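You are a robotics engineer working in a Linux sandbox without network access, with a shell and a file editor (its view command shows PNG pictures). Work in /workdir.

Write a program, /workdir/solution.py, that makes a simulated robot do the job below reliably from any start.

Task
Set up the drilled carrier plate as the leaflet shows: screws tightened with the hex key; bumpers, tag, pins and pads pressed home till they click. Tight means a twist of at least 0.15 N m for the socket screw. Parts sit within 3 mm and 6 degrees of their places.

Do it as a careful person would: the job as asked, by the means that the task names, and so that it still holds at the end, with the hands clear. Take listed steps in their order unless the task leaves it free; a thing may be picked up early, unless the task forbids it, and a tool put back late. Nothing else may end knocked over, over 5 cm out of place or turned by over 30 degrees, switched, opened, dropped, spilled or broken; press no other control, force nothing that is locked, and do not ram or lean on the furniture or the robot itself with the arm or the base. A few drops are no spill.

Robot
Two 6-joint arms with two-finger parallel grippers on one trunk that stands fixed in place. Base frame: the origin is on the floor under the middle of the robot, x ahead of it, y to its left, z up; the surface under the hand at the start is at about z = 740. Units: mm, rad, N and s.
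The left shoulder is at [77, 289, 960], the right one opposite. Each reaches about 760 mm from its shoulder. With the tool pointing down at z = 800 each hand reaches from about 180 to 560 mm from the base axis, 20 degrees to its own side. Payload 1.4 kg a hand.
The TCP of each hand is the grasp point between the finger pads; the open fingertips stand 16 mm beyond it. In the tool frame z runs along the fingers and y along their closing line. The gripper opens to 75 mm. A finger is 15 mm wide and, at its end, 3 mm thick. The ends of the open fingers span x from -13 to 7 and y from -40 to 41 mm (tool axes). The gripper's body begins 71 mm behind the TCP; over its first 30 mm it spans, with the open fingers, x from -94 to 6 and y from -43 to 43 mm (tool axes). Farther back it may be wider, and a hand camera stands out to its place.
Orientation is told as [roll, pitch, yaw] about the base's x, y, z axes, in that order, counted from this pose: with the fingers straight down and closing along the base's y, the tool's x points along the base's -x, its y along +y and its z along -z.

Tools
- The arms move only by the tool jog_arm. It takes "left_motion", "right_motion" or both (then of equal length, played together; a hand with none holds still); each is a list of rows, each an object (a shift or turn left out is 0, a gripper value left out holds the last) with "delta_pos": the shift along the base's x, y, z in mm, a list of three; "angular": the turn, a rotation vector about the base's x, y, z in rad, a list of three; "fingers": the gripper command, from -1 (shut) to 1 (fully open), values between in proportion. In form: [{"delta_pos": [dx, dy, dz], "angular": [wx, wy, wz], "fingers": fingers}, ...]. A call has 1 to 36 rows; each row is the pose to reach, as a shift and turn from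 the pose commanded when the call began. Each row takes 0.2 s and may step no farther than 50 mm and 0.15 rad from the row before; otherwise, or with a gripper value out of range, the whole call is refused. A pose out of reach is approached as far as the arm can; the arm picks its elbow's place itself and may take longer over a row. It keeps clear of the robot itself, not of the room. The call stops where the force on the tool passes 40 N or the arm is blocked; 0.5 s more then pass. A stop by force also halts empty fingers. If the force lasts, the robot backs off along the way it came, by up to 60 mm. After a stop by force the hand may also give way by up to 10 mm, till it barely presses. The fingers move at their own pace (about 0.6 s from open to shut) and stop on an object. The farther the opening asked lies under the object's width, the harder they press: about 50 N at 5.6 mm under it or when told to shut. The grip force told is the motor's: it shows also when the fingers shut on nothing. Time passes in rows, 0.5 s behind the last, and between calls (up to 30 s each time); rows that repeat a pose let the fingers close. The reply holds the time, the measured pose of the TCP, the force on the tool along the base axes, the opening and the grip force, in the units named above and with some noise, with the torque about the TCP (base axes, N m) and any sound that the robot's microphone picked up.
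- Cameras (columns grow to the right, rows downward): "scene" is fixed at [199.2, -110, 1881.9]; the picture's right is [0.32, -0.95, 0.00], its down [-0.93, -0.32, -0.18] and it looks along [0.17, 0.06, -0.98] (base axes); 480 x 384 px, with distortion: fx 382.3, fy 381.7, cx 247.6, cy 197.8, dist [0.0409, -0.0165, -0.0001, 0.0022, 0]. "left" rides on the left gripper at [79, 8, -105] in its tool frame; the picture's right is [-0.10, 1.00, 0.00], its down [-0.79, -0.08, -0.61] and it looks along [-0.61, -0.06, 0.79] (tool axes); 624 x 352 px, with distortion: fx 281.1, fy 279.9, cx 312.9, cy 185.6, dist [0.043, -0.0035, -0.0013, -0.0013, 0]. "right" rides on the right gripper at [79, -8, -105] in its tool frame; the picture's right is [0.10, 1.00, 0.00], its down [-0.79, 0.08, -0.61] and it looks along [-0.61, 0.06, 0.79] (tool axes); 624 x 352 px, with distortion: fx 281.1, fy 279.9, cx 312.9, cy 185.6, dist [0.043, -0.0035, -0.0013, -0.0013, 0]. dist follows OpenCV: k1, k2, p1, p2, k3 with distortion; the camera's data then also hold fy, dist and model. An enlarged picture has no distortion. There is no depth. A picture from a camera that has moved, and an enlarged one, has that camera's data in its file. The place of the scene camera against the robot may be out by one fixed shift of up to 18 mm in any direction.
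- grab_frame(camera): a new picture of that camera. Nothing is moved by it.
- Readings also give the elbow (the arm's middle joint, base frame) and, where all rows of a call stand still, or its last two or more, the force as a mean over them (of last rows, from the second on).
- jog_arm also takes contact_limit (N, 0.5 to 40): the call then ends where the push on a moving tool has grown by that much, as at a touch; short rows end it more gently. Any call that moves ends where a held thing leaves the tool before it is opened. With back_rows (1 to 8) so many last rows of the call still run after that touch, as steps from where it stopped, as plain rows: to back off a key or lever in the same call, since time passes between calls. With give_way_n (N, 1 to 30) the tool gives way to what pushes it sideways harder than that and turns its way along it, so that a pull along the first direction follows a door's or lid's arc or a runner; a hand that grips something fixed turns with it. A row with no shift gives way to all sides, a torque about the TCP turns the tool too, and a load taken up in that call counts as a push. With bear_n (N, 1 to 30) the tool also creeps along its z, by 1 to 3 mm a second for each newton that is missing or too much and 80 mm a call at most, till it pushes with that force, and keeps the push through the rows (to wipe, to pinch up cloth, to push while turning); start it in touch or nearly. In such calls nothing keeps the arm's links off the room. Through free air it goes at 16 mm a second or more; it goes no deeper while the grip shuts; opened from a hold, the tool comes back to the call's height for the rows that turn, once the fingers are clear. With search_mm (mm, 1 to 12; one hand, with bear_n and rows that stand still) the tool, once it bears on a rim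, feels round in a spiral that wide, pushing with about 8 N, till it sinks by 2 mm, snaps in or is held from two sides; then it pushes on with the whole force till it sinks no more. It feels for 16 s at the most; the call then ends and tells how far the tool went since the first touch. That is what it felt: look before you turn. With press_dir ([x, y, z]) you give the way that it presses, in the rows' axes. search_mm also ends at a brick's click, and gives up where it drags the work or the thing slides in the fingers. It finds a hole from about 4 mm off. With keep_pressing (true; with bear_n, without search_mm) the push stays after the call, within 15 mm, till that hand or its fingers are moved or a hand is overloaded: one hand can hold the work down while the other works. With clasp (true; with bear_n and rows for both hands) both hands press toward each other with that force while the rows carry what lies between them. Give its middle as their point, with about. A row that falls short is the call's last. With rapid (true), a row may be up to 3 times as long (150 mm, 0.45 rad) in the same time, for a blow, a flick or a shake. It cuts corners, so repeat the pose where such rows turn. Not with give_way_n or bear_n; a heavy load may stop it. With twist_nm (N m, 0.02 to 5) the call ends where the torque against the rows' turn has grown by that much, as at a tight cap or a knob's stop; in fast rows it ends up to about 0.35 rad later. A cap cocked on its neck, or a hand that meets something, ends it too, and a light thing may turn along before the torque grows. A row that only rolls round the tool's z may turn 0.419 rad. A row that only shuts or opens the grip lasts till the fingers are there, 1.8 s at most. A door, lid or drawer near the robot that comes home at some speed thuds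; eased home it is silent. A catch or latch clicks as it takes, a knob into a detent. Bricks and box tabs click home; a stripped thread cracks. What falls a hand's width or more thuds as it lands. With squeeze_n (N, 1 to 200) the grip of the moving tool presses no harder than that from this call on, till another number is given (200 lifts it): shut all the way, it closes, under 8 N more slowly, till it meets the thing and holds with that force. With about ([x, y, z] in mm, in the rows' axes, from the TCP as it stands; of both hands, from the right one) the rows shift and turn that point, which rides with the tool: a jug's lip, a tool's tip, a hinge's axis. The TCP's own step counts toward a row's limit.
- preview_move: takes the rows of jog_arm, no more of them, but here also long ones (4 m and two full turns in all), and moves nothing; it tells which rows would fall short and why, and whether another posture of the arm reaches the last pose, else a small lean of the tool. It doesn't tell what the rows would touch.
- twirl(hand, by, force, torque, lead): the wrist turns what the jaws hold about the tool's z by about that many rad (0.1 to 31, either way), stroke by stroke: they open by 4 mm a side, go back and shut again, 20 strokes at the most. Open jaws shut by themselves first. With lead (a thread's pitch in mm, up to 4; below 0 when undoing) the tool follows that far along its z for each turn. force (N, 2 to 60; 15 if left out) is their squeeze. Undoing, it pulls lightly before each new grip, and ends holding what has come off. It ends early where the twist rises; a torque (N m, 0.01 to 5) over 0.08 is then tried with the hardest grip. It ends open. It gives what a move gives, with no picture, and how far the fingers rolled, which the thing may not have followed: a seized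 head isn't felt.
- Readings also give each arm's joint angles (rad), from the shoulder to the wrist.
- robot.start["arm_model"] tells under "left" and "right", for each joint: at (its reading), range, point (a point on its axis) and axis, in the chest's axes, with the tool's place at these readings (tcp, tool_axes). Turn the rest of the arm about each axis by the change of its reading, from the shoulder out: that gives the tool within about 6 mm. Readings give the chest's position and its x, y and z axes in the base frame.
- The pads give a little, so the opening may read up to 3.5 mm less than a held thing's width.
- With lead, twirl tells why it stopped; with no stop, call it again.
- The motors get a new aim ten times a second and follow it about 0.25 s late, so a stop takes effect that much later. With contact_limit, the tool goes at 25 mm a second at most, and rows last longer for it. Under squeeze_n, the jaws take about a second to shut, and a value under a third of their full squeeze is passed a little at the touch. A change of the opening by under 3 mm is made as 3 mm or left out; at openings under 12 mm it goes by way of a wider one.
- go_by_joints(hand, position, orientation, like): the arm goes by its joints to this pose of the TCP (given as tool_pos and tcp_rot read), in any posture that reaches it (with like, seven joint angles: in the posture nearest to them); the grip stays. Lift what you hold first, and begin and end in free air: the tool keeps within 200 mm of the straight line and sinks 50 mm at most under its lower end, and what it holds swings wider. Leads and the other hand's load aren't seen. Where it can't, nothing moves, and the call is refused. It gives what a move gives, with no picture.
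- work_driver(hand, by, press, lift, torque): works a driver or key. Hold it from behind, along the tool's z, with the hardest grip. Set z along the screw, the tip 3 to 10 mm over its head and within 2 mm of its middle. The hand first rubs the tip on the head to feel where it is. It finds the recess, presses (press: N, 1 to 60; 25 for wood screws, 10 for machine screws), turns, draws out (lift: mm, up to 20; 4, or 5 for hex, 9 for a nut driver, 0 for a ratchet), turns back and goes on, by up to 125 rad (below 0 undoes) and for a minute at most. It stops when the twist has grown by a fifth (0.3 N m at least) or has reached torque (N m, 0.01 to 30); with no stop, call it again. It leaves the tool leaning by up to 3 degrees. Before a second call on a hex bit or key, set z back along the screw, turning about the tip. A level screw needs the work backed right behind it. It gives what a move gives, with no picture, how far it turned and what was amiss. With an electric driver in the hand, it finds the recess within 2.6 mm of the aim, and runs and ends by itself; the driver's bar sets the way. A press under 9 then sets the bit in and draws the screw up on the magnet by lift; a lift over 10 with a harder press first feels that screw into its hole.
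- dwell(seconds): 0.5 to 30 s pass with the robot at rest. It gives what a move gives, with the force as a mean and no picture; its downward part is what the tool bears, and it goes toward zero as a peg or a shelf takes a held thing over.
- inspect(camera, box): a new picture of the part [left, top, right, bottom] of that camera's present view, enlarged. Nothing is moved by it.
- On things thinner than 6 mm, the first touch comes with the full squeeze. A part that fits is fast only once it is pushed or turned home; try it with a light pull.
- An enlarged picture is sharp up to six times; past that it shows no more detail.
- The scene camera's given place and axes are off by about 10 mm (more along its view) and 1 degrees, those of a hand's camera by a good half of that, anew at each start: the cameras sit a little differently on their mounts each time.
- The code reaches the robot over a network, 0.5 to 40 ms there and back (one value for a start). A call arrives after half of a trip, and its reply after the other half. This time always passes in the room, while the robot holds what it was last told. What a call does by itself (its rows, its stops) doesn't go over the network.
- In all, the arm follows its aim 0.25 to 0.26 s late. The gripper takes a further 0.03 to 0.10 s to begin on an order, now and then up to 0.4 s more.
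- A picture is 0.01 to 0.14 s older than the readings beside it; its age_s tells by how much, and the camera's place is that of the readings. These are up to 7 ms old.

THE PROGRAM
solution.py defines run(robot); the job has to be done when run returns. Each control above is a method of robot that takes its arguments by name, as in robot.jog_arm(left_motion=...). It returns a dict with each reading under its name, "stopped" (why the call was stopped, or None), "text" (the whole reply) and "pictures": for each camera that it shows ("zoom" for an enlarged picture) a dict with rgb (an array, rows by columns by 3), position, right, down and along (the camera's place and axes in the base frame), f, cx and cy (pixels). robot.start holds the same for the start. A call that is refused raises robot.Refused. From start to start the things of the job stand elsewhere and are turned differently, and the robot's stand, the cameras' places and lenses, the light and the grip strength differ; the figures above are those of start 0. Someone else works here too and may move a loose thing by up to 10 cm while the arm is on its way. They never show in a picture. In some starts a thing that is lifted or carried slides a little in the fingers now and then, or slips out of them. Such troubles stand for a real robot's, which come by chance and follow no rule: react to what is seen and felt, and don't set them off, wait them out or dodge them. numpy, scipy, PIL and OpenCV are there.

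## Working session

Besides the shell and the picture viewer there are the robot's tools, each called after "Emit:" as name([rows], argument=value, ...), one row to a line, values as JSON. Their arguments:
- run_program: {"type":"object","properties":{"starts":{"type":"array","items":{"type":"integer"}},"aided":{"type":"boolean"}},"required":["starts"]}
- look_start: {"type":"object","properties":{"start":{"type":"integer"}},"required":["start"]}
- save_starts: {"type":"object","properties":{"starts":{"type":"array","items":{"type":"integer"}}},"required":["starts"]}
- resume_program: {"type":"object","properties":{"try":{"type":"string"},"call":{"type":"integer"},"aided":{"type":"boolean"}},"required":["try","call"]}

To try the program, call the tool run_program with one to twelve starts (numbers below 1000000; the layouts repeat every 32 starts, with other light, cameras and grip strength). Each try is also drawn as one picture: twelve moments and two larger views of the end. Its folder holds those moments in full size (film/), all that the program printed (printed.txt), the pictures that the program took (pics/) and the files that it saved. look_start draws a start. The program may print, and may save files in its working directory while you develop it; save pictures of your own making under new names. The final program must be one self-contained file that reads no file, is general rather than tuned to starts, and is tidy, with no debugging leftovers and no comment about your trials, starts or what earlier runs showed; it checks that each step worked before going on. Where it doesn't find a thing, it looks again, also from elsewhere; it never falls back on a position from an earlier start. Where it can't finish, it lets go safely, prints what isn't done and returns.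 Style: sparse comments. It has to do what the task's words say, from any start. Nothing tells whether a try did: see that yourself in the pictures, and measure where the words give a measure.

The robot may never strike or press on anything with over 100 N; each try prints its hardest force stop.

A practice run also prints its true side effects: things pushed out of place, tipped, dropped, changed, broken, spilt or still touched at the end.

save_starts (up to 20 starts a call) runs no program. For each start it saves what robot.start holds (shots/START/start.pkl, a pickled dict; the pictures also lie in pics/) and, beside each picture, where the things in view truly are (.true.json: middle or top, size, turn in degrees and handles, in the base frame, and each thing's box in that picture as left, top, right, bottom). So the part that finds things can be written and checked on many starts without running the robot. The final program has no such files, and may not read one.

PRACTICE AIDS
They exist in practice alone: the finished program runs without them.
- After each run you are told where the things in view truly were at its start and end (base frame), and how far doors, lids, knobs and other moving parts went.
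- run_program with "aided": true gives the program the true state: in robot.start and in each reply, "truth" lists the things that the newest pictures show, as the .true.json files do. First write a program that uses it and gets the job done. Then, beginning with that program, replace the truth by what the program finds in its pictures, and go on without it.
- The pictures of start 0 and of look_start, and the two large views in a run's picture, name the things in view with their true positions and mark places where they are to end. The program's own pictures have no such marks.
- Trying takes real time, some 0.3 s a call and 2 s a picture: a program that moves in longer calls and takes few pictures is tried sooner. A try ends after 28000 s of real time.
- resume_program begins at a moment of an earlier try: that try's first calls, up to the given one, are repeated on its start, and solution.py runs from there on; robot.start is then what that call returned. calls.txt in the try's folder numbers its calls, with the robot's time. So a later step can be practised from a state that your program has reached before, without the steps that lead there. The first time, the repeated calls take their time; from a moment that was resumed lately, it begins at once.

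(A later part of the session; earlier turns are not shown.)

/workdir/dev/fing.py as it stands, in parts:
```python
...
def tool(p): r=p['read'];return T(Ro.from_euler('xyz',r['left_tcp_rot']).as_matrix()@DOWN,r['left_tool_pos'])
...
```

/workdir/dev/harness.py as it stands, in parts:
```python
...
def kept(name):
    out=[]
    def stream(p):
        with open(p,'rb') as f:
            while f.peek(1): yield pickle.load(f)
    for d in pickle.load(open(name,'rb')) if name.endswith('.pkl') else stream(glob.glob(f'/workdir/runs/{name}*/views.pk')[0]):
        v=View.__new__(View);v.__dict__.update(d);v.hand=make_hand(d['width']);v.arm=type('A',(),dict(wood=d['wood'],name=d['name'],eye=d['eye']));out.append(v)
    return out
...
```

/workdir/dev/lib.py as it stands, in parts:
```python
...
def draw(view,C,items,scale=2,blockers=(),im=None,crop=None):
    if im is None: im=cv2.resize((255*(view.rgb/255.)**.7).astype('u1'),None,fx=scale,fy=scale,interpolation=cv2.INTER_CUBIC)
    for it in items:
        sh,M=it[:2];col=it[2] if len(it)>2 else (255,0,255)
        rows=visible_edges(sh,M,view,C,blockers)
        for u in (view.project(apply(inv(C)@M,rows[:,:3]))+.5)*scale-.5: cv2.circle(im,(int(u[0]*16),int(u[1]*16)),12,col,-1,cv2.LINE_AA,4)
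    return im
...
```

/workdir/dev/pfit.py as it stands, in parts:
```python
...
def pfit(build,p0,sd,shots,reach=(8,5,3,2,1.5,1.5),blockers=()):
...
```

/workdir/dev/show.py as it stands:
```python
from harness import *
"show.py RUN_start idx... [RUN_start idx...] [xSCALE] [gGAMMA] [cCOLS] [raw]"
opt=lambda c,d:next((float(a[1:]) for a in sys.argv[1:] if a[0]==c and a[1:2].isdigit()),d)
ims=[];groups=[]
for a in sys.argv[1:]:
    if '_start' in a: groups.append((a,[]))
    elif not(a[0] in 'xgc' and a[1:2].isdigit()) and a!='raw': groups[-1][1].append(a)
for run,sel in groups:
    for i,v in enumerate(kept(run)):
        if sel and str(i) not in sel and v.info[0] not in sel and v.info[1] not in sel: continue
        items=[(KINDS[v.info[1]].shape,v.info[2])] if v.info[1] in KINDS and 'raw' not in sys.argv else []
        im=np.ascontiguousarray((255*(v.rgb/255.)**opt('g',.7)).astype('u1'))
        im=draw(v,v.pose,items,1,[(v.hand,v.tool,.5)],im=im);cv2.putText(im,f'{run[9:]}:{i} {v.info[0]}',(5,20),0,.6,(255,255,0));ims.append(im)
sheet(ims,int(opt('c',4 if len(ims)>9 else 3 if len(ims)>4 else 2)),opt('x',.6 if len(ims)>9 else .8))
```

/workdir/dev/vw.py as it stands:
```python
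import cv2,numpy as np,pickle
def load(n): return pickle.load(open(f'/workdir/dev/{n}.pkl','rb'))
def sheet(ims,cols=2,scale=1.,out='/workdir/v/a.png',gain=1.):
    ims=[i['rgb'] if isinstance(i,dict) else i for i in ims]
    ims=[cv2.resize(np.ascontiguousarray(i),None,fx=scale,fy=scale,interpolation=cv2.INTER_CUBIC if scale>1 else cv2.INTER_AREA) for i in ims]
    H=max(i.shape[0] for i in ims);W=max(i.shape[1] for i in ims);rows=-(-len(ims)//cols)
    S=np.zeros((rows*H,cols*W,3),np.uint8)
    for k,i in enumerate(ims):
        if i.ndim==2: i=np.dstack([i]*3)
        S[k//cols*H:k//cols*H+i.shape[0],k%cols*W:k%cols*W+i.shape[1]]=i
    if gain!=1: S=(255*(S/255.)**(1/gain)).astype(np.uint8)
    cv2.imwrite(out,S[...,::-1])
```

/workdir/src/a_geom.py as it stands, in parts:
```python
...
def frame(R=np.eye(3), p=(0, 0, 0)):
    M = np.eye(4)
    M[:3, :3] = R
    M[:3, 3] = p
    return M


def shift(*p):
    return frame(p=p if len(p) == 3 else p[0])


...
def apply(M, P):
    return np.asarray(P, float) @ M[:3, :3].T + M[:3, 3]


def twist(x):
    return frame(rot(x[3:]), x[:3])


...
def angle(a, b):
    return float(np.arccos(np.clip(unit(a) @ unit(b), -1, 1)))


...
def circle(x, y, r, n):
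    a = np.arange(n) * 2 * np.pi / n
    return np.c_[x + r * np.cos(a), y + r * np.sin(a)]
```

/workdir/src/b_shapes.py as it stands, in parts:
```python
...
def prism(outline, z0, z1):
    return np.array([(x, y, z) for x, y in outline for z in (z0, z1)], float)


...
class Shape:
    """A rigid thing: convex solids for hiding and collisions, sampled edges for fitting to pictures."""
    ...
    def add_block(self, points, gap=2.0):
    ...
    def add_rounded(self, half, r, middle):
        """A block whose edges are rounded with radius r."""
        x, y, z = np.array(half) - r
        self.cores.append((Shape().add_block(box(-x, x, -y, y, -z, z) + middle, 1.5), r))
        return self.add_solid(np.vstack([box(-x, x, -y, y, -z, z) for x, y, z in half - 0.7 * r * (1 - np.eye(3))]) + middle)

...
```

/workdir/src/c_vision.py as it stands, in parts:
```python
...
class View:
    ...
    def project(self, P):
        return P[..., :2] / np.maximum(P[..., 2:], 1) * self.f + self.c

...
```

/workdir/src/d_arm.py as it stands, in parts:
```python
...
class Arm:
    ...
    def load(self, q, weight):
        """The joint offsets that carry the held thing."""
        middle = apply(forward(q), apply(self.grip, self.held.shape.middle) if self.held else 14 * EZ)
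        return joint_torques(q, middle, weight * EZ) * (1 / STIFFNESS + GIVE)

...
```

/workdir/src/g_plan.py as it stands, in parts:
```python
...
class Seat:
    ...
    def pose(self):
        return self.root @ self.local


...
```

```bash
cd /workdir/dev; export OMP_NUM_THREADS=1 OPENBLAS_NUM_THREADS=1; sed -n 255,300p ../src/b_shapes.py; cat harness.py | head -90; python - <<'E'
from harness import *
for r in ('027_start74','027_start73','027_start92'):
    print(r,[(i,v.info[0]) for i,v in enumerate(kept(r)) if v.info[1]=='hex key'][:40])
E
```

```text
    hand.add_solid(box(-11, 11, -11, 11, -11, 11) @ ry(-0.657).T + (88.5, 10, -118.5))
    hand.add_solid(np.vstack([box(-10, -10, -5, 5, -131, -121), box(85, 85, 5, 15, -124, -114)]))
    return hand


def make_rack():
    rack = Shape().add_block(box(-78, 78, -80, 80, 0, 20), 4)
    for x, y, r in RACK_HOLES:
        rack.add_ring(x, y, 20, r, dark=1)
    return rack


def make_block():
    block = Shape().add_block(box(-34.5, 34.5, -44.5, 44.5, 0, 39))
    block.add_ring(0, 0, 39.5, 5, dark=1)
    return block


def make_key():
    key = Shape().add_block(prism(circle(0, 0, 3.44, 6), 0, KEY_LENGTH - 22), 1.5)
    key.rows[key.rows[:, 2] == 0, 12] = 6
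    return key.add_rounded((8, 36, 11), 4, (KEY_LENGTH - 11) * EZ)


class Kind:
    """A sort of thing. It may be found at the tilts in rests and laid down at those in lies; stub is how deep it can stand in a hole."""

    def __init__(self, name, colour, count, shape, rests=(0,), stub=0, round=True, weight=0.1, lies=()):
        self.name, self.colour, self.count, self.shape, self.painted = name, colour, count, shape, shape
        self.rests, self.stub, self.round, self.weight = np.radians(rests), stub, round, weight
        self.lies, self.corners = np.radians(lies or rests), np.vstack(shape.hulls)
        self.height = self.corners[:, 2].max()

    def cloud(self):
        return self.shape.surface(8)


RACK_HOLES = [(x, y, r) for x, r in ((-52.3, 4.5), (0, 7), (52.3, 6.8)) for y in (-54.2, 0, 54.2)]
KEY_LENGTH = 102.0
LEAFLET = Kind('leaflet', 'pale', 1, Shape().add_block([(x, y, z) for y in (-212, 212) for x, z in ((-90, 0), (90, 0), (48, 258))], 8), round=False)
TRAY = Kind('tray', 'pale', 1, Shape().add_block(box(-70.7, 70.7, -120.5, 120.5, 0, 9), 5), round=False)
RACK = Kind('rack', 'blue', 1, make_rack(), round=False)
BLOCK = Kind('key block', 'black', 1, make_block(), round=False)
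KEY = Kind('hex key', 'red', 1, make_key(), (0, 86), 35, round=False, weight=0.5)
KEY.painted = Shape().add_solid(KEY.shape.hulls[-1])
import lib,io
from lib import *
KINDS={k.name:k for k in (LEAFLET,TRAY,RACK,BLOCK,KEY,*PARTS,Kind('plate','steel',1,PLATE))}
class P(pickle.Pickler):
    def persistent_id(s,o):
        if isinstance(o,Kind) and o.name in KINDS: return ('k',o.name)
        if isinstance(o,Shape):
            for k in KINDS.values():
                if o is k.shape: return ('s',k.name)
        if isinstance(o,Spy): return ('r','')
class U(pickle.Unpickler):
    def persistent_load(s,i): return KINDS[i[1]] if i[0]=='k' else KINDS[i[1]].shape if i[0]=='s' else s.robot
class Abort(BaseException): pass
LIMIT=[1e9]
class Spy:
    def __init__(s,robot): s.robot,s.start,s.Refused,s.n,s.log=robot,robot.start,robot.Refused,0,open('log.txt','w');NOTEFILE[0]=s.log;s.t=0
    def __getattr__(s,name):
        def f(**a):
            if s.t>LIMIT[0]: raise Abort()
            t0=time.time();r=getattr(s.robot,name)(**a);s.n+=1;s.t=r.get('t',s.t)
            extra=r['text'] if name not in('jog_arm','inspect','grab_frame') or r.get('stopped') or any(w in r['text'].lower() for w in('click','thud','crack','heard','sound','short')) else ''
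            extra=' | '.join(l for l in extra.split('\n') if not l.startswith(('left_','right_','chest','t:')) and 'joints allow a turn' not in l)
            if r.get('stopped'): print('STOPTEXT',r['text'],file=s.log)
            print(s.n,name,r.get('t'),f'w{time.time()-t0:.1f} c{time.process_time():.0f}',{k:(len(v) if 'motion' in k else v) for k,v in a.items()},extra[:400],file=s.log,flush=True);return r
        return f
def startno(): return int(os.getcwd().split('start')[-1].split('_')[0])
def checkpoint(job,tag=''):
    spy=job.link.robot;os.makedirs('/workdir/dev/ck',exist_ok=True)
    job.link.reply={k:v for k,v in job.link.reply.items() if k not in('pictures','truth')}
    with open(f"/workdir/dev/ck/{startno()}_{job.link.reply['t']:.1f}.pkl",'wb') as f: P(f).dump((job,spy.n))
    print(f"CK {tag} call {spy.n} t {job.link.reply['t']:.1f} cpu {time.process_time():.0f}",file=spy.log,flush=True)
def load_ck(path,robot=None):
    with open(path,'rb') as f: u=U(f);u.robot=robot;o=u.load()
    return o
def restore(robot):
    spy=Spy(robot)
    if robot.start['t']==0: return None,spy
    c=min(glob.glob(f'/workdir/dev/ck/{startno()}_*.pkl'),key=lambda p:(round(abs(float(p.split('_')[-1][:-4])-robot.start['t']),1),-os.path.getmtime(p)))
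    job,spy.n=load_ck(c,spy);[a.__dict__.setdefault(k,np.zeros(6)) for a in job.arms for k in ('drift','side')];print('resumed',os.path.basename(c),'at',robot.start['t']);job.link.reply=robot.start if 'left_tool_pos' in robot.start else job.link.reply
    return job,spy
def keep(views,name):
    pickle.dump([{k:v for k,v in w.__dict__.items() if k not in('arm','hand','tones')}|dict(name=w.arm.name,eye=w.arm.eye,wood=w.arm.wood,width=2*w.hand.hulls[0][0,1]) for w in views],open(name,'wb'))
def kept(name):
    out=[]
    def stream(p):
        with open(p,'rb') as f:
            while f.peek(1): yield pickle.load(f)
    for d in pickle.load(open(name,'rb')) if name.endswith('.pkl') else stream(glob.glob(f'/workdir/runs/{name}*/views.pk')[0]):
        v=View.__new__(View);v.__dict__.update(d);v.hand=make_hand(d['width']);v.arm=type('A',(),dict(wood=d['wood'],name=d['name'],eye=d['eye']));out.append(v)
    return out
def check_world(W,n):
    G=inv(gauge(W.plate));msg=[]
    for t in truth(n):
        k=TRUE[t['name']];c=[(norm(apply(G,x.middle())-t['centre']),i,x) for i,x in enumerate(W.all(k))]
        if not c or min(c)[0]>8: msg.append(f"MISS {k.name} {t['centre']} {min(c)[0] if c else 0:.0f}");continue
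        e,_,x=min(c);tilt=np.degrees(angle(x.pose[:3,2],EZ))
        if abs(tilt-t['tilt'])>9: msg.append(f"tilt {k.name} {tilt:.0f}/{t['tilt']}")
        elif k is GUIDE and abs(wrap(heading((G@x.pose)[:3,0])-np.radians(t['yaw'])))>.15: msg.append(f"yaw {np.degrees(heading((G@x.pose)[:3,0])):.0f}/{t['yaw']}")
    return msg+[f'count {k.name} {len(W.all(k))}' for k in (LEAFLET,TRAY,RACK,BLOCK,KEY,*PARTS) if len(W.all(k))!=k.count]
027_start74 [(74, 'examine'), (75, 'examine'), (76, 'examine'), (77, 'examine'), (78, 'examine'), (79, 'examine'), (80, 'examine'), (81, 'examine'), (82, 'examine'), (83, 'examine'), (84, 'examine'), (85, 'examine'), (86, 'examine'), (87, 'examine'), (88, 'examine'), (89, 'examine'), (90, 'held'), (91, 'held'), (93, 'held'), (95, 'held'), (97, 'held'), (99, 'held'), (101, 'held'), (103, 'examine')]
027_start73 [(64, 'examine'), (65, 'examine'), (66, 'held'), (67, 'held'), (69, 'held'), (71, 'held'), (73, 'held'), (75, 'held'), (77, 'held'), (79, 'held'), (81, 'held'), (83, 'held'), (85, 'held'), (87, 'held'), (89, 'held'), (91, 'held'), (93, 'held'), (95, 'held'), (97, 'held'), (99, 'held'), (101, 'held'), (103, 'examine'), (104, 'examine'), (105, 'examine'), (106, 'held'), (107, 'held'), (109, 'held'), (111, 'held'), (113, 'held'), (115, 'held'), (117, 'held'), (119, 'held'), (121, 'held'), (123, 'held'), (125, 'held'), (127, 'held'), (129, 'held'), (131, 'held'), (133, 'held'), (135, 'held')]
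027_start92 [(102, 'examine'), (103, 'examine'), (104, 'held'), (105, 'held'), (107, 'held'), (109, 'held'), (111, 'held'), (113, 'held'), (115, 'held'), (117, 'held'), (119, 'held'), (121, 'held'), (123, 'held'), (125, 'held'), (127, 'held'), (129, 'examine')]
```

```bash
cd /workdir/dev; export OMP_NUM_THREADS=1 OPENBLAS_NUM_THREADS=1; python show.py 027_start74 74 75 90 93 027_start73 64 65 66 69 027_start92 102 103 104 107 c4 x.75 raw; ls /workdir/runs/027_start73/pics | wc -l; ls /workdir/runs/027_start73/pics | sed -n 200,206p
```

```text
1214
1143_right.png
1145_right.json
1145_right.png
1148_left.json
1148_left.png
114_left.json
114_left.png
```

View /workdir/v/a.png

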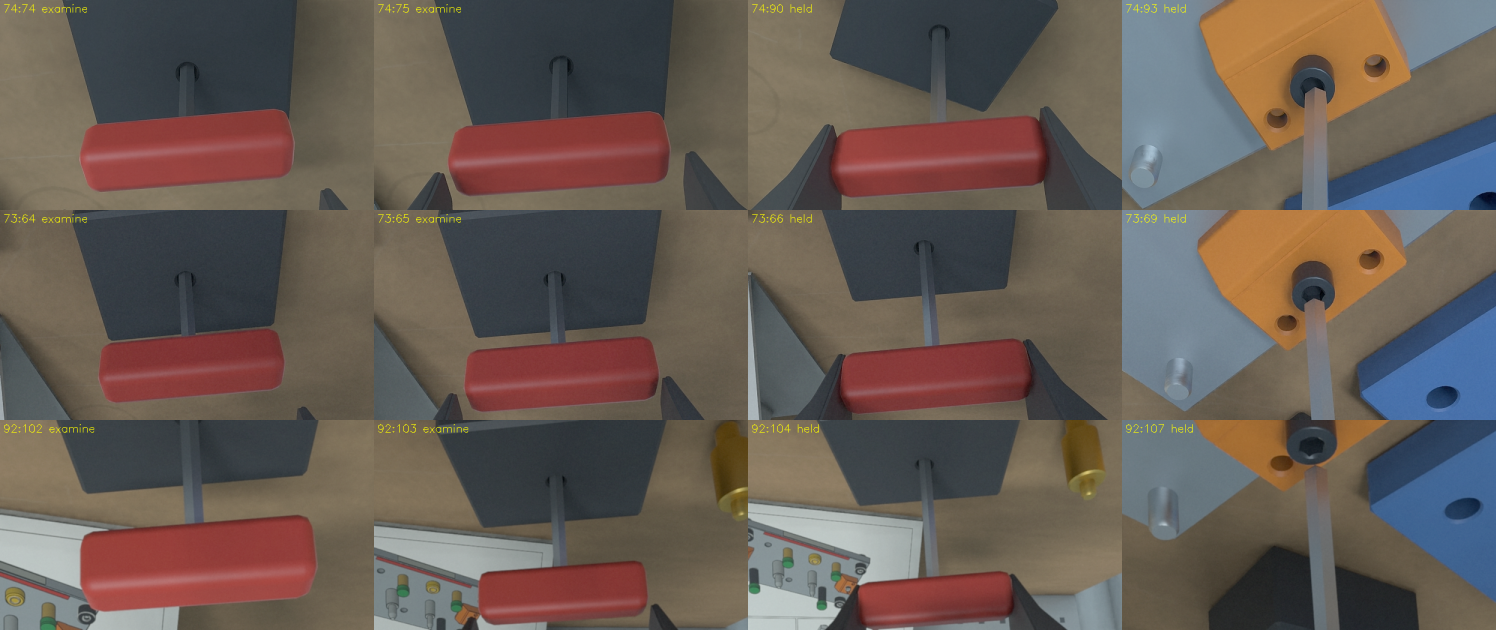

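```bash
cd /workdir/dev; export OMP_NUM_THREADS=1 OPENBLAS_NUM_THREADS=1; python show.py 027_start74 75 90 93 027_start73 65 66 69 c3 x1; grep -n "examine\|held" ../runs/027_start74/log.txt | grep "hex key" | head -24 | cut -c1-150; cat pfit.py | head -40
```

```text
726:examine hex key 0.49 0.83 217 [-0.64  0.13  2.27]
730:examine hex key 0.53 0.8 198 [-0.57 -0.16  0.81]
737:examine hex key 0.51 0.78 212 [-1.31 -1.25  0.82]
745:examine hex key 0.51 0.73 212 [ 0.   -0.87  0.24]
768:examine hex key 0.47 0.76 202 [-2.87  1.59  4.78]
772:examine hex key 0.48 0.76 201 [ 0.04  0.26 -0.05]
781:examine hex key 0.48 0.74 209 [-0.47 -0.81 -0.39]
788:examine hex key 0.49 0.75 211 [ 0.21  0.35 -0.41]
807:examine hex key 0.5 0.76 205 [-2.72  1.62  4.52]
811:examine hex key 0.5 0.76 189 [-0.05  0.16  0.04]
821:examine hex key 0.5 0.73 212 [ 0.   -0.45 -0.08]
829:examine hex key 0.51 0.79 212 [ 0.67  0.92 -0.45]
852:examine hex key 0.39 0.8 196 [-2.17 -0.31  2.47]
856:examine hex key 0.49 0.83 187 [-1.65  1.02  0.86]
865:examine hex key 0.48 0.77 211 [-0.23 -0.93  0.54]
875:examine hex key 0.5 0.79 212 [ 0.06  0.32 -0.22]
887:held hex key 0.59 265 [-0.65  0.12  1.28 -0.84 -2.42 -0.35]
894:held hex key 0.59 438 [-0.56  0.09  0.19 -0.18  2.15 -0.59]
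901:held hex key 0.6 441 [-0.06 -0.03  0.07 -0.04 -0.   -0.11]
947:held hex key 0.59 365 [1.34 0.03 3.77 1.01 0.03 0.75]
954:held hex key 0.6 357 [-0.02  0.    0.05 -0.   -0.02  0.02]
1010:held hex key 0.54 358 [-0.37 -0.03  0.54  0.08  0.07  0.2 ]
1018:held hex key 0.55 358 [-0.09 -0.01  0.1  -0.    0.01  0.02]
1038:examine hex key 0.5 0.8 200 [-1.83  1.11  2.64]
from lib import *
def pfit(build,p0,sd,shots,reach=(8,5,3,2,1.5,1.5),blockers=()):
    p=np.array(p0,float);sd=np.array(sd,float)
    for r in reach:
        sh,M=build(p);A=[];b=[];W=[]
        alts=[build(p+1e-5*sd[k]*np.eye(len(p))[k]) for k in range(len(p))]
        for v,C in shots:
            eye=apply(inv(M),C[:3,3]);rows=sh.edges(eye);P=apply(inv(C)@M,rows[:,:3])
            ok=(P[:,2]>20)&v.inside(v.project(P),4)
            for o,N,g in [(sh,M,-.35),*([(v.hand,v.tool,2)] if hasattr(v,'tool') else []),*blockers]: ok&=~o.hides(apply(inv(N),C[:3,3]),apply(inv(N)@M,rows[:,:3]),g)
            if ok.sum()<8: continue
            alt=[a.edges(apply(inv(N),C[:3,3])) for a,N in alts]
            if any(len(a)!=len(rows) for a in alt): continue
            rows=rows[ok];uv=v.project(P[ok]);al=v.project(P[ok]+.05*rows[:,3:6]@(inv(C)@M)[:3,:3].T)-uv;ac=unit(al)[:,::-1]*(1,-1)
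            J=np.stack([((v.project(apply(inv(C)@N,a[ok,:3]))-uv)*ac).sum(1)/1e-5 for a,(_,N) in zip(alt,alts)],1)
            _,where,st,w,blur=find_edges(rows,M,v,C,M,np.diag([r*r]*3+[0]*3),None)
            sc=v.f[0]/P[ok,2];like=st*np.exp(-.5*(where/(r*sc[:,None]+.5))**2);k=like.argmax(1);i=np.arange(len(k))
            A.append(J/sc[:,None]);b.append(where[i,k]/sc);W.append(like[i,k]*w)
        A,b,W=map(np.concatenate,(A,b,W));cov=np.linalg.inv((A.T*W)@A+np.eye(len(p)))
        p=p+sd*(cov@((A.T*W)@b))
    return p,np.sqrt(np.diag(cov))*sd,W.mean()
```

View /workdir/v/a.png

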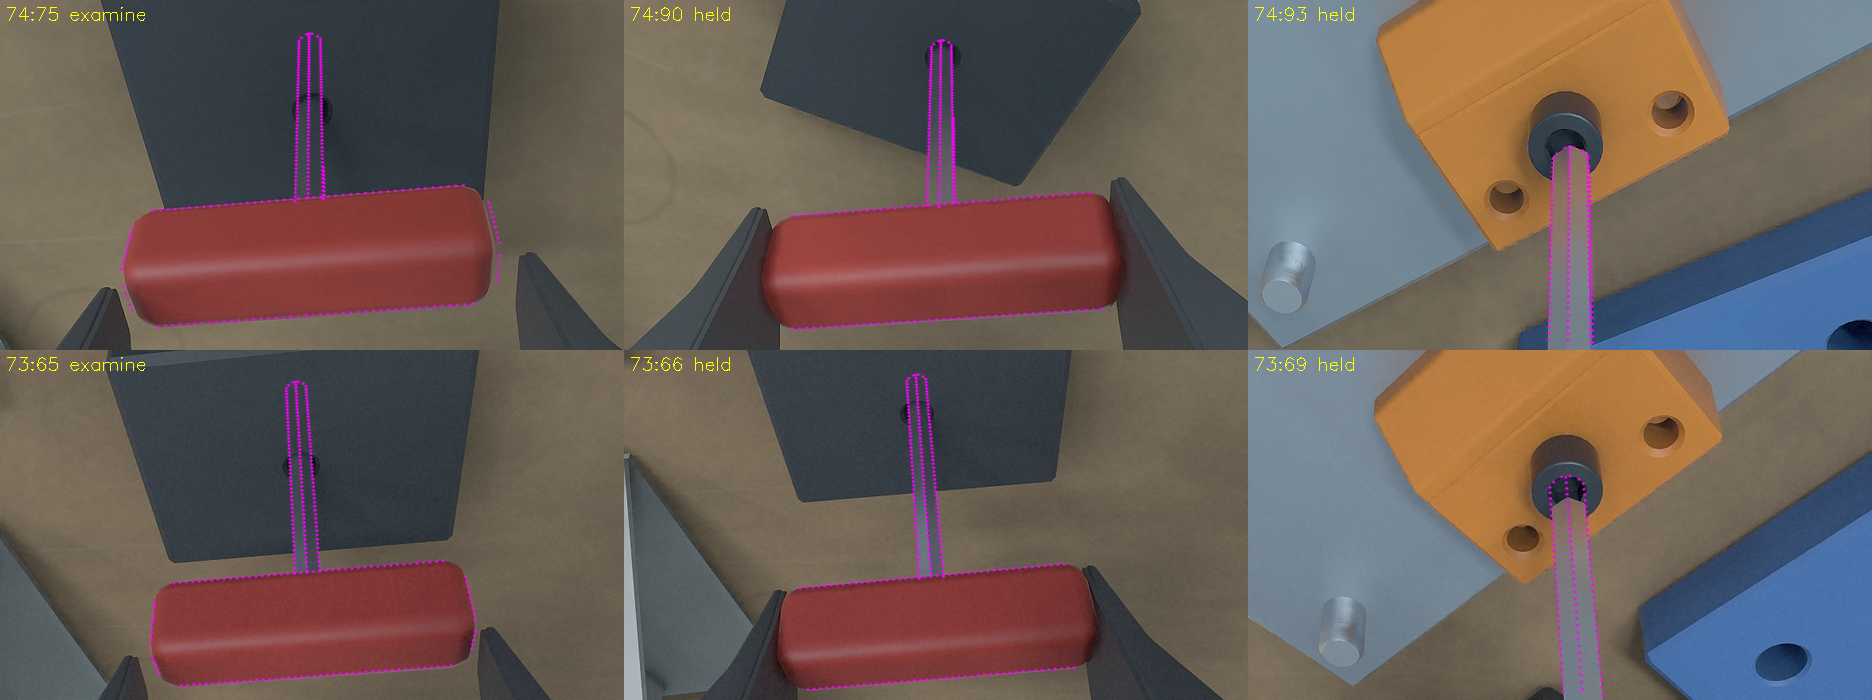

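```bash
cd /workdir/dev; sed -n 722,792p ../runs/027_start74/log.txt | grep -v "^[0-9]* \(inspect\|jog\)\|^land" | cut -c1-170; for d in ../runs/027_start*; do echo $d $(grep "^closed" $d/log.txt | awk '$3==72{print $2}' | tr '\n' ' '); done; python - <<'E'
import json,glob
for n in (0,1,3,9,10,26):
    for f in glob.glob(f'/workdir/shots/{n}/pics/*.true.json'):
        d=json.load(open(f)); d=d if isinstance(d,list) else d.get('things',d)
        for t in d:
            if 'key' in str(t.get('name','')): print(n,t)
E
```

```text
key left 9.94
[v74 examine]
examine hex key 0.49 0.83 217 [-0.64  0.13  2.27]
[v75 examine]
examine hex key 0.53 0.8 198 [-0.57 -0.16  0.81]
held up 16.31
[v76 examine]
examine hex key 0.51 0.78 212 [-1.31 -1.25  0.82]
held up 15.63
[v77 examine]
examine hex key 0.51 0.73 212 [ 0.   -0.87  0.24]
held up 15.28
trouble the hex key is not where it was
429 dwell 785.5 w1.3 c78 {'seconds': 0.7} 
432 grab_frame None w1.3 c78 {'camera': 'left'} 
434 grab_frame None w1.4 c79 {'camera': 'left'} 
436 grab_frame None w1.4 c79 {'camera': 'left'} 
doubtful []
search [545.58 371.87 789.  ] [] [('hex key', array([548.28, 370.35, 795.04]), np.float64(0.8241024717079362))]
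key left 9.99
[v78 examine]
examine hex key 0.47 0.76 202 [-2.87  1.59  4.78]
[v79 examine]
examine hex key 0.48 0.76 201 [ 0.04  0.26 -0.05]
held up 14.06
[v80 examine]
examine hex key 0.48 0.74 209 [-0.47 -0.81 -0.39]
held up 15.11
[v81 examine]
examine hex key 0.49 0.75 211 [ 0.21  0.35 -0.41]
held up 15.18
trouble the hex key is not where it was
../runs/027_start65 71.2
../runs/027_start67 71.9
../runs/027_start68 71.0
../runs/027_start73 71.0 71.0
../runs/027_start74 71.3
../runs/027_start75 71.1
../runs/027_start78 71.2
../runs/027_start80 72.2
../runs/027_start85 71.3
../runs/027_start90 71.1
../runs/027_start92 71.2
../runs/027_start94 71.1
```

```bash
cd /workdir/dev; export OMP_NUM_THREADS=1 OPENBLAS_NUM_THREADS=1; grep -h "^closed" ../runs/027_start*/log.txt | awk '{s[$3]+=$2-$3;n[$3]++}END{for(k in s)print k,s[k]/n[k],n[k]}' | sort -n | tr '\n' ';'; cat > t80.py <<'E'
from harness import *
from pfit import pfit
for r in (65,67,68,73,74,75,78,80,85,90,92,94):
    vs=[v for v in kept(f'027_start{r}') if v.info[1]=='hex key' and v.info[0]=='examine']
    v=vs[1];M0=v.info[2]@shift(0,0,91)
    def build(p): return Shape().add_rounded(p[6:9],p[9],np.zeros(3)),M0@twist(p[:6])
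    try:
        p,sd,w=pfit(build,[0,0,0,0,0,0,8,36,11,4],[2,2,.3,.03,.01,.03,.01,1,1,.01],[(v,v.pose)],reach=(3,2,1.5,1,.7,.5))
        print(r,round(np.degrees(angle(v.tool[:3,2],-EZ))),p[:3].round(1),np.degrees(p[3:6]).round(1),p[6:].round(2),round(w,2))
    except Exception as e: print(r,e)
E
python t80.py
```

```text
6.93 -2.13 1;7.8 -4.04286 14;8.4 -3.6 1;11.8 -1.1 2;13 -1.27586 29;16 -1.07778 9;20 -3.54 70;23.83 -0.73 1;24 -2.70606 66;28 -3.61594 69;31.06 -8.06 1;33.18 -0.78 1;33.19 -0.69 1;33.29 -0.59 1;41.13 -0.43 1;42 -1.18 5;50 -0.593333 30;54.19 -16.99 1;72 -0.723077 13;65 45 [0.4 0.2 0.1] [-0.2  0.2  0.6] [ 8.   36.11 10.88  4.  ] 0.94
67 46 [-0.3  3.4  0.1] [-1.1 -0.2 -2.5] [ 8.   36.19 10.91  4.  ] 0.92
68 39 [-0.2  0.3  0.1] [-0.7  0.1  1.2] [ 8.   35.97 11.25  4.  ] 0.94
73 18 [ 0. -0.  0.] [ 0.3 -0.  -0.4] [ 8.   35.87 11.1   4.  ] 0.93
74 10 [-0.   0.6 -0. ] [-0.1 -0.1  0.1] [ 8.   35.27 11.18  4.  ] 0.92
75 45 [0.2 0.2 0. ] [-0.1  0.1  0.4] [ 8.   36.11 10.89  4.  ] 0.95
78 39 [-0.1 -0.2  0. ] [ 0.4 -0.   1. ] [ 8.   36.07 10.96  4.  ] 0.94
80 39 [-0.   0.1 -0. ] [-0.2 -0.   0.5] [ 8.   36.07 10.96  4.  ] 0.95
85 39 [0.2 0.1 0. ] [-0.4  0.1  1.1] [ 8.   36.06 10.91  4.  ] 0.94
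90 39 [0.1 0.1 0. ] [ 0.2  0.  -0.3] [ 8.   35.98 10.95  4.  ] 0.93
92 39 [0.1 0.1 0. ] [-0.4  0.1  0.9] [ 8.   36.06 10.93  4.  ] 0.9
94 33 [-0.  -0.1  0. ] [ 0.1 -0.   0.3] [ 8.   36.01 10.99  4.  ] 0.92
```

```bash
cd /workdir/dev; grep -n "def note" -A32 lib.py | head -60; sed -n 728,737p ../runs/027_start74/log.txt | cut -c1-220; ls ../runs/027_start74; sed -n 1,3p ../runs/027_start74/calls.txt | cut -c1-200; grep -c "held up" ../runs/027_start*/log.txt
```

```text
59:def note(*a):
60-    if a[0]=='land':
61-        m=a[1];LANDS.append(dict(name=m.name,start=a[2],free=a[3],options=a[4],goal=m.goal,side=m.side.copy(),command=m.command,motors=m.motors,joints=m.joints(),drift=m.drift.copy(),held=m.held and m.held.kind.name,unit=m.load(m.goal,1.)))
62-    elif a[0]=='hook': [h(*a[1:]) for h in HOOKS]
63-    elif a[0]=='view':
64-        v=a[1];v.info=a[2:];v.local=v.arm.local;VIEWS.append(None)
65-        if NOTEFILE[0] is not sys.stdout:
66-            print(f'[v{len(VIEWS)-1} {a[2]}]',file=NOTEFILE[0])
67-            with open('views.pk','ab') as f: pickle.dump(packed(v),f)
68-    else: print(*[np.round(x,2) if isinstance(x,(float,np.ndarray)) else x for x in a],file=NOTEFILE[0],flush=True)
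69-NOTEFILE=[sys.stdout]
413 inspect None w1.3 c77 {'camera': 'left', 'box': [193, 46, 430, 180]} 
[v75 examine]
examine hex key 0.53 0.8 198 [-0.57 -0.16  0.81]
414 jog_arm 769.0 w2.0 c77 {'left_motion': 2} 
415 jog_arm 770.6 w2.7 c78 {'left_motion': 5} 
held up 16.31
416 jog_arm 772.1 w3.2 c78 {'left_motion': 5} 
417 inspect None w1.0 c78 {'camera': 'left', 'box': [198, 45, 440, 181]} 
[v76 examine]
examine hex key 0.51 0.78 212 [-1.31 -1.25  0.82]
calls.txt
film
film.png
log.txt
pics
printed.txt
solution.py
views.pk
1 2.8 s jog_arm
2 5.1 s jog_arm
3 6.1 s dwell
../runs/027_start65/log.txt:0
../runs/027_start67/log.txt:0
../runs/027_start68/log.txt:0
../runs/027_start73/log.txt:2
../runs/027_start74/log.txt:12
../runs/027_start75/log.txt:2
../runs/027_start78/log.txt:1
../runs/027_start80/log.txt:3
../runs/027_start85/log.txt:0
../runs/027_start90/log.txt:2
../runs/027_start92/log.txt:3
../runs/027_start94/log.txt:0
```

```bash
cd /workdir/dev; export OMP_NUM_THREADS=1 OPENBLAS_NUM_THREADS=1; sed -n '/^def make_hand/,/^def make_rack/p' ../src/b_shapes.py; python show.py 027_start74 76 77 80 81 c2 x1.2 raw
```

```text
def make_hand(width):
    """The left gripper in its tool frame at this opening; its edges are the fingers' outline as the hand camera sees it."""
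    hand = Shape()
    for side in (1, -1):
        def at(*points):
            return [(x, side * (y + width / 2), z) for x, y, z in points]
        for a, b, gap in (((5.5, 3.35, 13), (6.6, 7.8, -13.75), 1), ((6.6, 7.8, -13.75), (5.1, 20.75, -40), 2),
                          ((5, 1.2, 16.5), (5, 2.2, 16.5), 0.15)):
            hand.add_line(*at(a, b), EX, EX, gap, dark=-side)
        for a, b, gap in (((-6.2, 0, 15), (4.7, 0.15, 16), 1), ((-31, 0.3, -15), (-6.2, 0, 15), 2)):
            hand.add_line(*at(a, b), -side * EY, -side * EY, gap, dark=-side)
        knee = [(7, 0, -14), (7, 8, -14), (-32, 0, -14), (-32, 8, -14)]
        hand.add_solid(at((6, 0, 16), (6, 3, 16), (-6.5, 0, 16), (-6.5, 3, 16), *knee))
        hand.add_solid(at(*knee, (7, 0, -62), (7, 31, -55), (7, 31, -71), (7, 0, -71), (-92, 0, -71), (-92, 31, -71),
                          (-88, 0, -48), (-88, 24, -48)))
    hand.add_solid(box(-95, 7, -44, 44, -92, -66))
    hand.add_solid(prism(circle(-44, 0, 38, 10), -215, -92))
    hand.add_solid(box(-11, 11, -11, 11, -11, 11) @ ry(-0.657).T + (88.5, 10, -118.5))
    hand.add_solid(np.vstack([box(-10, -10, -5, 5, -131, -121), box(85, 85, 5, 15, -124, -114)]))
    return hand


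def make_rack():
```

View /workdir/v/a.png

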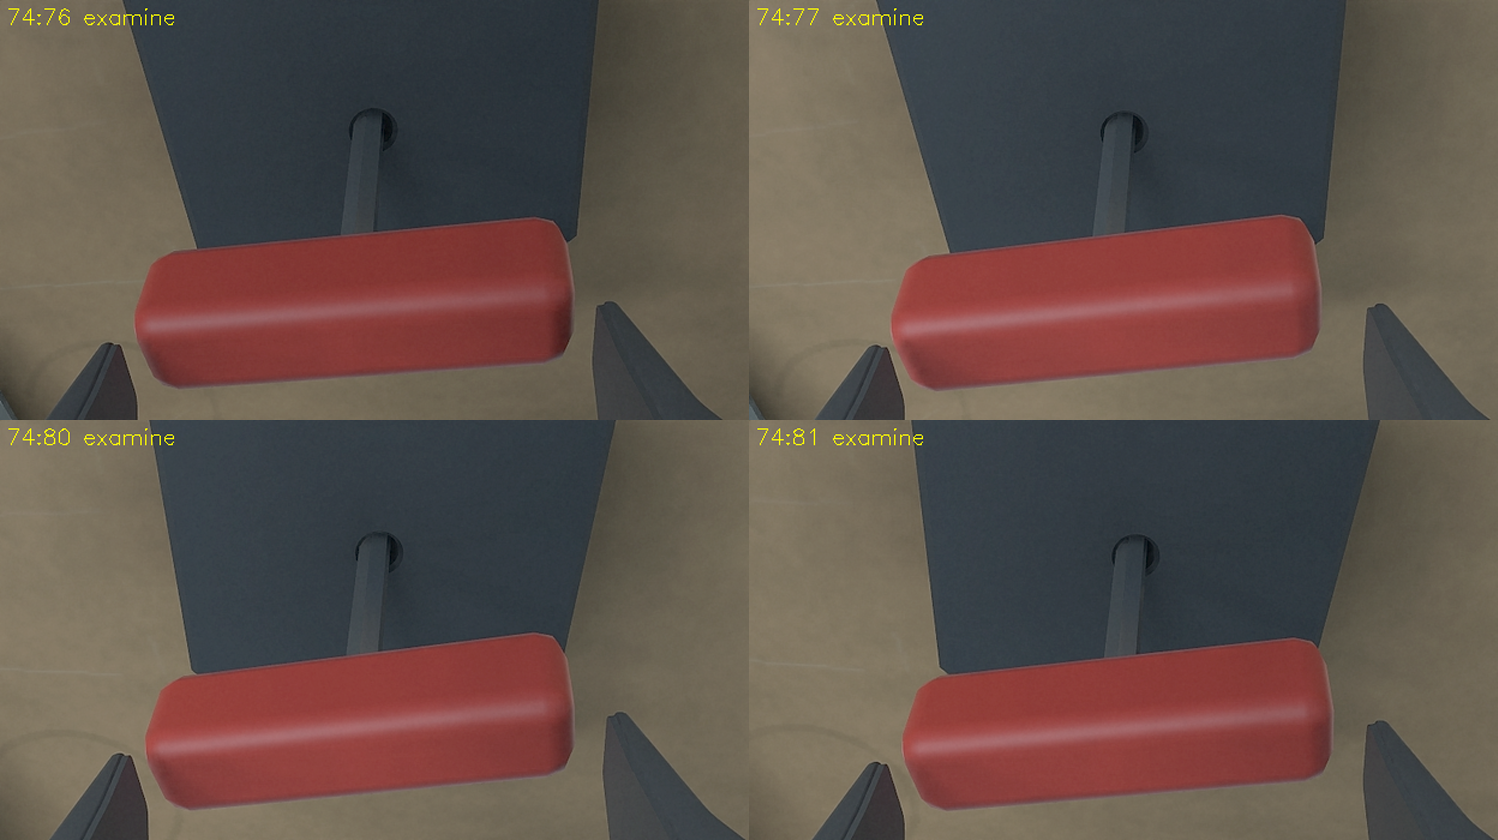

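```bash
cd /workdir/dev; export OMP_NUM_THREADS=1 OPENBLAS_NUM_THREADS=1
cat > t81.py <<'E'
from harness import *
COLOURS['bright']=1-COLOURS['black']
TIP=Shape().add_block(prism(circle(0,0,3.44,6),0,12),1);TIP.rows=TIP.rows[TIP.rows[:,2]<12];TIP.rows[TIP.rows[:,2]==0,12]=4
ims=[];res={}
for r in map(int,sys.argv[1:]):
    vs=kept(f'027_start{r}');idx=[i for i,v in enumerate(vs) if v.info[1]=='hex key' and v.info[0]=='held'][1:]
    for i in idx:
        v=vs[i];M=v.info[2];piv=frame(M[:3,:3],apply(M,(0,0,91)))
        t0=time.process_time()
        f=max((fit(TIP,piv@frame(ry(a))@inv(piv)@M,[(v,v.pose)],[.01,.01,.01,.012,.025,.01],piv,colour='bright') for a in (-.08,-.04,0,.04,.08)),key=lambda f:f.score*min(1,f.count/25))
        d=apply(inv(M),f.pose[:3,3]);res[r,i]=(f.pose,f.score,f.count)
        print(r,i,round(f.score,2),f.count,d.round(1),apply(inv(v.tool),f.pose[:3,3]).round(1),end=' | ' if i%4<2 else '\n')
        if i in idx[::max(1,len(idx)//8)][:8]:
            im=np.ascontiguousarray((255*(v.rgb/255.)**.7).astype('u1'));im=draw(v,v.pose,[(TIP,f.pose)],1,[],im=im)
            u=v.project(apply(inv(v.pose),f.pose[:3,3])).astype(int);im=np.pad(im,((90,90),(90,90),(0,0)),mode='edge')[max(u[1],0):max(u[1],0)+180,u[0]:u[0]+180].copy()
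            if im.shape[:2]==(180,180): cv2.putText(im,f'{r}:{i} {f.score:.2f}',(2,14),0,.5,(255,255,0));ims.append(im)
    print()
sheet(ims,8,1);pickle.dump(res,open('t81.pkl','wb'))
E
python t81.py 73 92 68 65 94 2>&1 | cut -c1-130 | head -90
```

```text
73 67 0.45 42 [-2.5  0.1  0. ] [25.5 -1.5 93.1]
73 69 0.75 42 [-4.7  0.1  0.1] [25.5 -1.5 93.1] | 73 71 0.59 42 [-6.9  0.1  0.3] [25.6 -1.4 93.1]
73 73 0.58 42 [-7.3  0.3  0.3] [25.6 -1.4 93.1] | 73 75 0.52 42 [-8.8  0.2  0.4] [25.7 -1.3 93.1]
73 77 0.36 42 [-7.2  0.2  0.3] [25.7 -1.3 93.1] | 73 79 0.57 42 [-7.7  0.1  0.3] [25.8 -1.3 93.1]
73 81 0.4 42 [-4.6  0.2  0.1] [25.8 -1.3 93.1] | 73 83 0.55 42 [-5.3  0.1  0.2] [26.5 -1.2 92.5]
73 85 0.64 42 [-4.4  0.1  0.1] [26.5 -1.2 92.7] | 73 87 0.71 42 [ 0.  0. -0.] [26.5 -1.1 92.9]
73 89 0.31 42 [0. 0. 0.] [26.9 -1.1 92.6] | 73 91 0.59 42 [-0.3  0.   0. ] [26.9 -1.1 92.6]
73 93 0.6 42 [-0.6  0.   0. ] [26.9 -1.1 92.5] | 73 95 0.38 42 [0. 0. 0.] [27.  -1.  92.4]
73 97 0.27 42 [ 0. -0. -0.] [26.9 -1.  92.4] | 73 99 0.57 42 [-0.1  0.   0. ] [26.9 -1.  92.4]
73 101 0.41 42 [-0.  0. -0.] [27.1 -1.  92.4] | 73 106 0.09 42 [-6.3  0.3  0.2] [16.5  1.6 98. ]
73 107 0.23 42 [-0.  0.  0.] [19.7  1.8 97.4]
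73 109 0.25 42 [-0.1  0.   0. ] [19.7  1.8 97.4] | 73 111 0.4 42 [-0.  0.  0.] [19.7  1.8 97.3]
73 113 0.53 42 [-0.4  0.   0. ] [19.7  1.7 97.3] | 73 115 0.32 42 [-0.  0.  0.] [19.7  1.7 97.4]
73 117 0.46 42 [-0.3  0.   0. ] [19.7  1.7 97.4] | 73 119 0.36 42 [0.1 0.  0. ] [19.7  1.7 97.4]
73 121 0.52 42 [-0.1  0.   0. ] [19.7  1.7 97.3] | 73 123 0.3 42 [-0.  0.  0.] [19.7  1.7 97.4]
73 125 0.44 42 [-0.3  0.   0. ] [19.8  1.6 97.4] | 73 127 0.29 42 [0. 0. 0.] [19.8  1.6 97.4]
73 129 0.51 42 [-0.3  0.1  0. ] [19.7  1.6 97.4] | 73 131 0.31 42 [0. 0. 0.] [19.8  1.6 97.4]
73 133 0.51 42 [-0.4  0.1  0. ] [19.7  1.6 97.4] | 73 135 0.32 42 [0. 0. 0.] [19.8  1.6 97.4]
73 137 0.47 42 [-0.3  0.   0. ] [19.7  1.5 97.4] | 73 139 0.47 42 [-0.1  0.   0. ] [19.8  1.5 97.3]
73 141 0.5 42 [-0.2  0.   0. ] [19.8  1.5 97.4] | 73 143 0.46 42 [-0.1 -0.   0. ] [20.   1.5 96.4]

92 105 0.43 42 [-6.6  0.2  0.2] [55.8 -1.3 78.6] | 92 107 0.36 42 [9.7 0.2 0.5] [66.2 -1.4 68.6]
92 109 0.59 42 [-0.1  0.   0. ] [56.  -1.2 79. ] | 92 111 0.48 42 [-1.9  0.   0. ] [56.3 -1.1 78.9]
92 113 0.79 42 [-1.8  0.1  0. ] [56.3 -1.2 78.8] | 92 115 0.63 42 [-0.1  0.   0. ] [56.5 -1.1 78.8]
92 117 0.78 42 [-0.1  0.   0. ] [56.7 -1.1 78.7] | 92 119 0.85 42 [0. 0. 0.] [56.8 -1.1 78.7]
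92 121 0.84 42 [-0.6  0.   0. ] [57.  -1.  78.6] | 92 123 0.86 42 [-1.2  0.1  0. ] [57.1 -1.  78.6]
92 125 0.27 42 [0. 0. 0.] [57.2 -1.  78.5] | 92 127 0.42 42 [0. 0. 0.] [57.4 -0.9 78.3]

68 74 0.66 42 [-0. -0. -0.] [53.8  0.2 77.6]
68 76 0.82 42 [-0. -0.  0.] [53.8  0.2 77.6] | 68 78 0.83 42 [ 0. -0.  0.] [54.   0.2 77.6]
68 80 0.84 42 [-0. -0.  0.] [54.2  0.2 77.5] | 68 82 0.83 42 [ 0. -0.  0.] [54.4  0.2 77.4]
68 84 0.8 42 [-0. -0. -0.] [54.6  0.2 77.4] | 68 86 0.82 42 [-0. -0. -0.] [54.8  0.2 77.3]
68 88 0.85 42 [-0. -0. -0.] [55.   0.2 77.2] | 68 90 0.71 42 [-0. -0.  0.] [55.2  0.2 77.1]
68 92 0.84 42 [-0. -0.  0.] [55.4  0.2 77. ] | 68 94 0.5 42 [ 0. -0.  0.] [55.7  0.3 76.8]
68 96 0.64 42 [-0.  0. -0.] [55.7  0.2 76.8] | 68 98 0.77 42 [0. 0. 0.] [55.9  0.2 76.7]
68 100 0.78 42 [-0.  0.  0.] [56.   0.2 76.6] | 68 102 0.28 42 [0. 0. 0.] [56.   0.2 76.8]
68 104 0.47 42 [-0.  0.  0.] [56.1  0.2 76.6] | 
65 68 0.75 25 [ 0.2 -0.   0. ] [65.4  0.4 68.5] | 65 70 0.79 24 [ 0.1 -0.   0. ] [65.9  0.5 68.1]
65 72 0.58 25 [ 0. -0.  0.] [65.4  0.4 68.7] | 65 74 0.6 26 [-0. -0.  0.] [65.3  0.4 68.8]
65 76 0.59 26 [-0. -0.  0.] [65.3  0.4 68.9] | 65 78 0.58 26 [ 0. -0.  0.] [65.4  0.4 68.9]
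65 80 0.62 30 [-2.7  0.1  0. ] [63.6  0.3 70.8] | 65 82 0.55 30 [-2.8  0.1  0. ] [63.6  0.3 70.8]
65 84 0.56 30 [-2.8  0.1  0. ] [63.8  0.3 70.6] | 65 86 0.55 30 [-2.8  0.1  0. ] [63.9  0.3 70.6]
65 88 0.56 26 [ 0. -0.  0.] [65.2  0.4 69.4] | 65 90 0.61 27 [ 0.1 -0.   0. ] [65.2  0.4 69.5]
65 92 0.56 27 [ 0.1 -0.   0. ] [65.   0.4 69.7] | 65 94 0.58 27 [ 0.1 -0.   0. ] [64.9  0.4 69.7]
65 96 0.55 27 [ 0.1 -0.   0. ] [64.9  0.4 69.7] | 65 98 0.68 27 [ 0.2 -0.   0. ] [64.9  0.4 69.8]
65 100 0.6 27 [ 0.2 -0.   0. ] [64.8  0.4 69.8] | 65 102 0.64 27 [ 0.2 -0.   0. ] [64.9  0.4 69.8]
65 104 0.58 27 [ 0.2 -0.   0. ] [64.9  0.4 69.8] | 65 106 0.58 27 [ 0.2 -0.   0. ] [64.9  0.4 69.8]
65 108 0.6 27 [ 0.2 -0.   0. ] [64.9  0.4 69.8] | 65 110 0.57 27 [ 0.2 -0.   0. ] [64.9  0.4 69.8]
65 112 0.62 27 [ 0.1 -0.   0. ] [64.8  0.4 69.8] | 65 114 0.6 27 [ 0.2 -0.   0. ] [64.8  0.4 69.8]
65 116 0.49 27 [ 0.1 -0.   0. ] [64.7  0.4 69.9] | 65 118 0.66 27 [ 0.2 -0.   0. ] [64.8  0.4 69.8]
65 120 0.54 26 [ 0.5 -0.   0. ] [64.5  0.4 70.2] | 65 124 0.41 54 [ 0.1 -0.   0. ] [43.  -0.6 22.5] | 65 125 0.4 54 [-3.8  0.1  0.
65 132 0.46 54 [-0.  0. -0.] [51.7  0.2 -8.4] | 
94 73 0.65 42 [ 6.  -0.4  0.2] [ 58.6  -0.1 100.5] | 94 75 0.51 42 [ 5.7 -0.4  0.2] [ 58.6  -0.1 100.6]
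94 77 0.42 42 [ 5.6 -0.4  0.2] [ 58.8  -0.1 100.5] | 94 79 0.57 42 [ 5.5 -0.4  0.2] [ 58.9  -0.1 100.5]
94 81 0.43 42 [ 5.6 -0.4  0.2] [ 59.   -0.1 100.4] | 94 83 0.46 42 [ 5.5 -0.4  0.2] [ 59.2  -0.1 100.3]
94 85 0.61 42 [ 5.4 -0.4  0.2] [ 59.3  -0.1 100.3] | 94 87 0.54 42 [ 5.4 -0.4  0.2] [ 59.5  -0.1 100.2]
94 89 0.44 42 [ 5.3 -0.4  0.2] [ 59.7  -0.  100.1] | 94 91 0.53 42 [ 5.3 -0.4  0.2] [ 59.8  -0.  100. ]
94 93 0.42 42 [ 5.3 -0.4  0.2] [ 59.9  -0.  100. ] | 94 95 0.37 41 [ 5.2 -0.4  0.1] [60.  -0.1 99.9]
94 97 0.43 40 [ 5.3 -0.3  0.2] [60.2  0.  99.8] | 94 99 0.51 40 [ 5.4 -0.4  0.2] [60.2  0.  99.9]
94 101 0.46 39 [ 5.2 -0.4  0.1] [60.3  0.  99.9] | 94 103 0.39 38 [ 5.5 -0.4  0.2] [60.6  0.1 99.7]
94 105 0.45 38 [ 5.4 -0.4  0.2] [60.6  0.1 99.7] | 94 107 0.47 37 [ 5.2 -0.4  0.2] [60.7  0.1 99.6]
94 109 0.47 35 [ 5.2 -0.4  0.2] [60.9  0.1 99.5] | 94 111 0.34 35 [ 5.2 -0.4  0.1] [61.2  0.1 99.3]
94 113 0.36 27 [ 3.4 -0.3  0.1] [62.8  0.2 98.3] | 94 115 0.47 26 [ 3.3 -0.2  0.1] [63.1  0.3 98.1]
94 117 0.39 26 [ 3.3 -0.3  0.1] [63.2  0.3 98.1] | 94 119 0.46 24 [ 3.3 -0.3  0.1] [63.4  0.2 98. ]
94 121 0.45 29 [ 6.  -0.4  0.2] [62.4  0.2 98.6] | 94 123 0.44 29 [ 6.2 -0.4  0.2] [62.5  0.2 98.5]
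94 125 0.47 27 [ 6.3 -0.4  0.2] [62.7  0.2 98.4] | 94 127 0.37 29 [ 6.5 -0.4  0.2] [62.5  0.2 98.5]
94 129 0.48 26 [ 6.2 -0.4  0.2] [63.1  0.1 98.2] | 94 131 0.43 27 [ 6.2 -0.4  0.2] [62.9  0.2 98.3]
94 133 0.47 26 [ 6.3 -0.4  0.2] [63.1  0.1 98.2] | 94 135 0.48 26 [ 6.2 -0.4  0.2] [63.4  0.2 98. ]
94 137 0.49 24 [ 6.4 -0.5  0.2] [63.4  0.1 98.1] | 94 139 0.47 23 [ 6.3 -0.5  0.2] [63.8  0.2 97.8]
94 141 0.48 21 [ 6.3 -0.5  0.2] [64.2  0.2 97.6] | 94 143 0.49 20 [ 6.3 -0.5  0.2] [64.4  0.2 97.4]
94 145 0.31 26 [ 6.5 -0.5  0.2] [62.9  0.  98.5] | 94 147 0.31 27 [ 6.4 -0.5  0.2] [62.8  0.  98.5]
```

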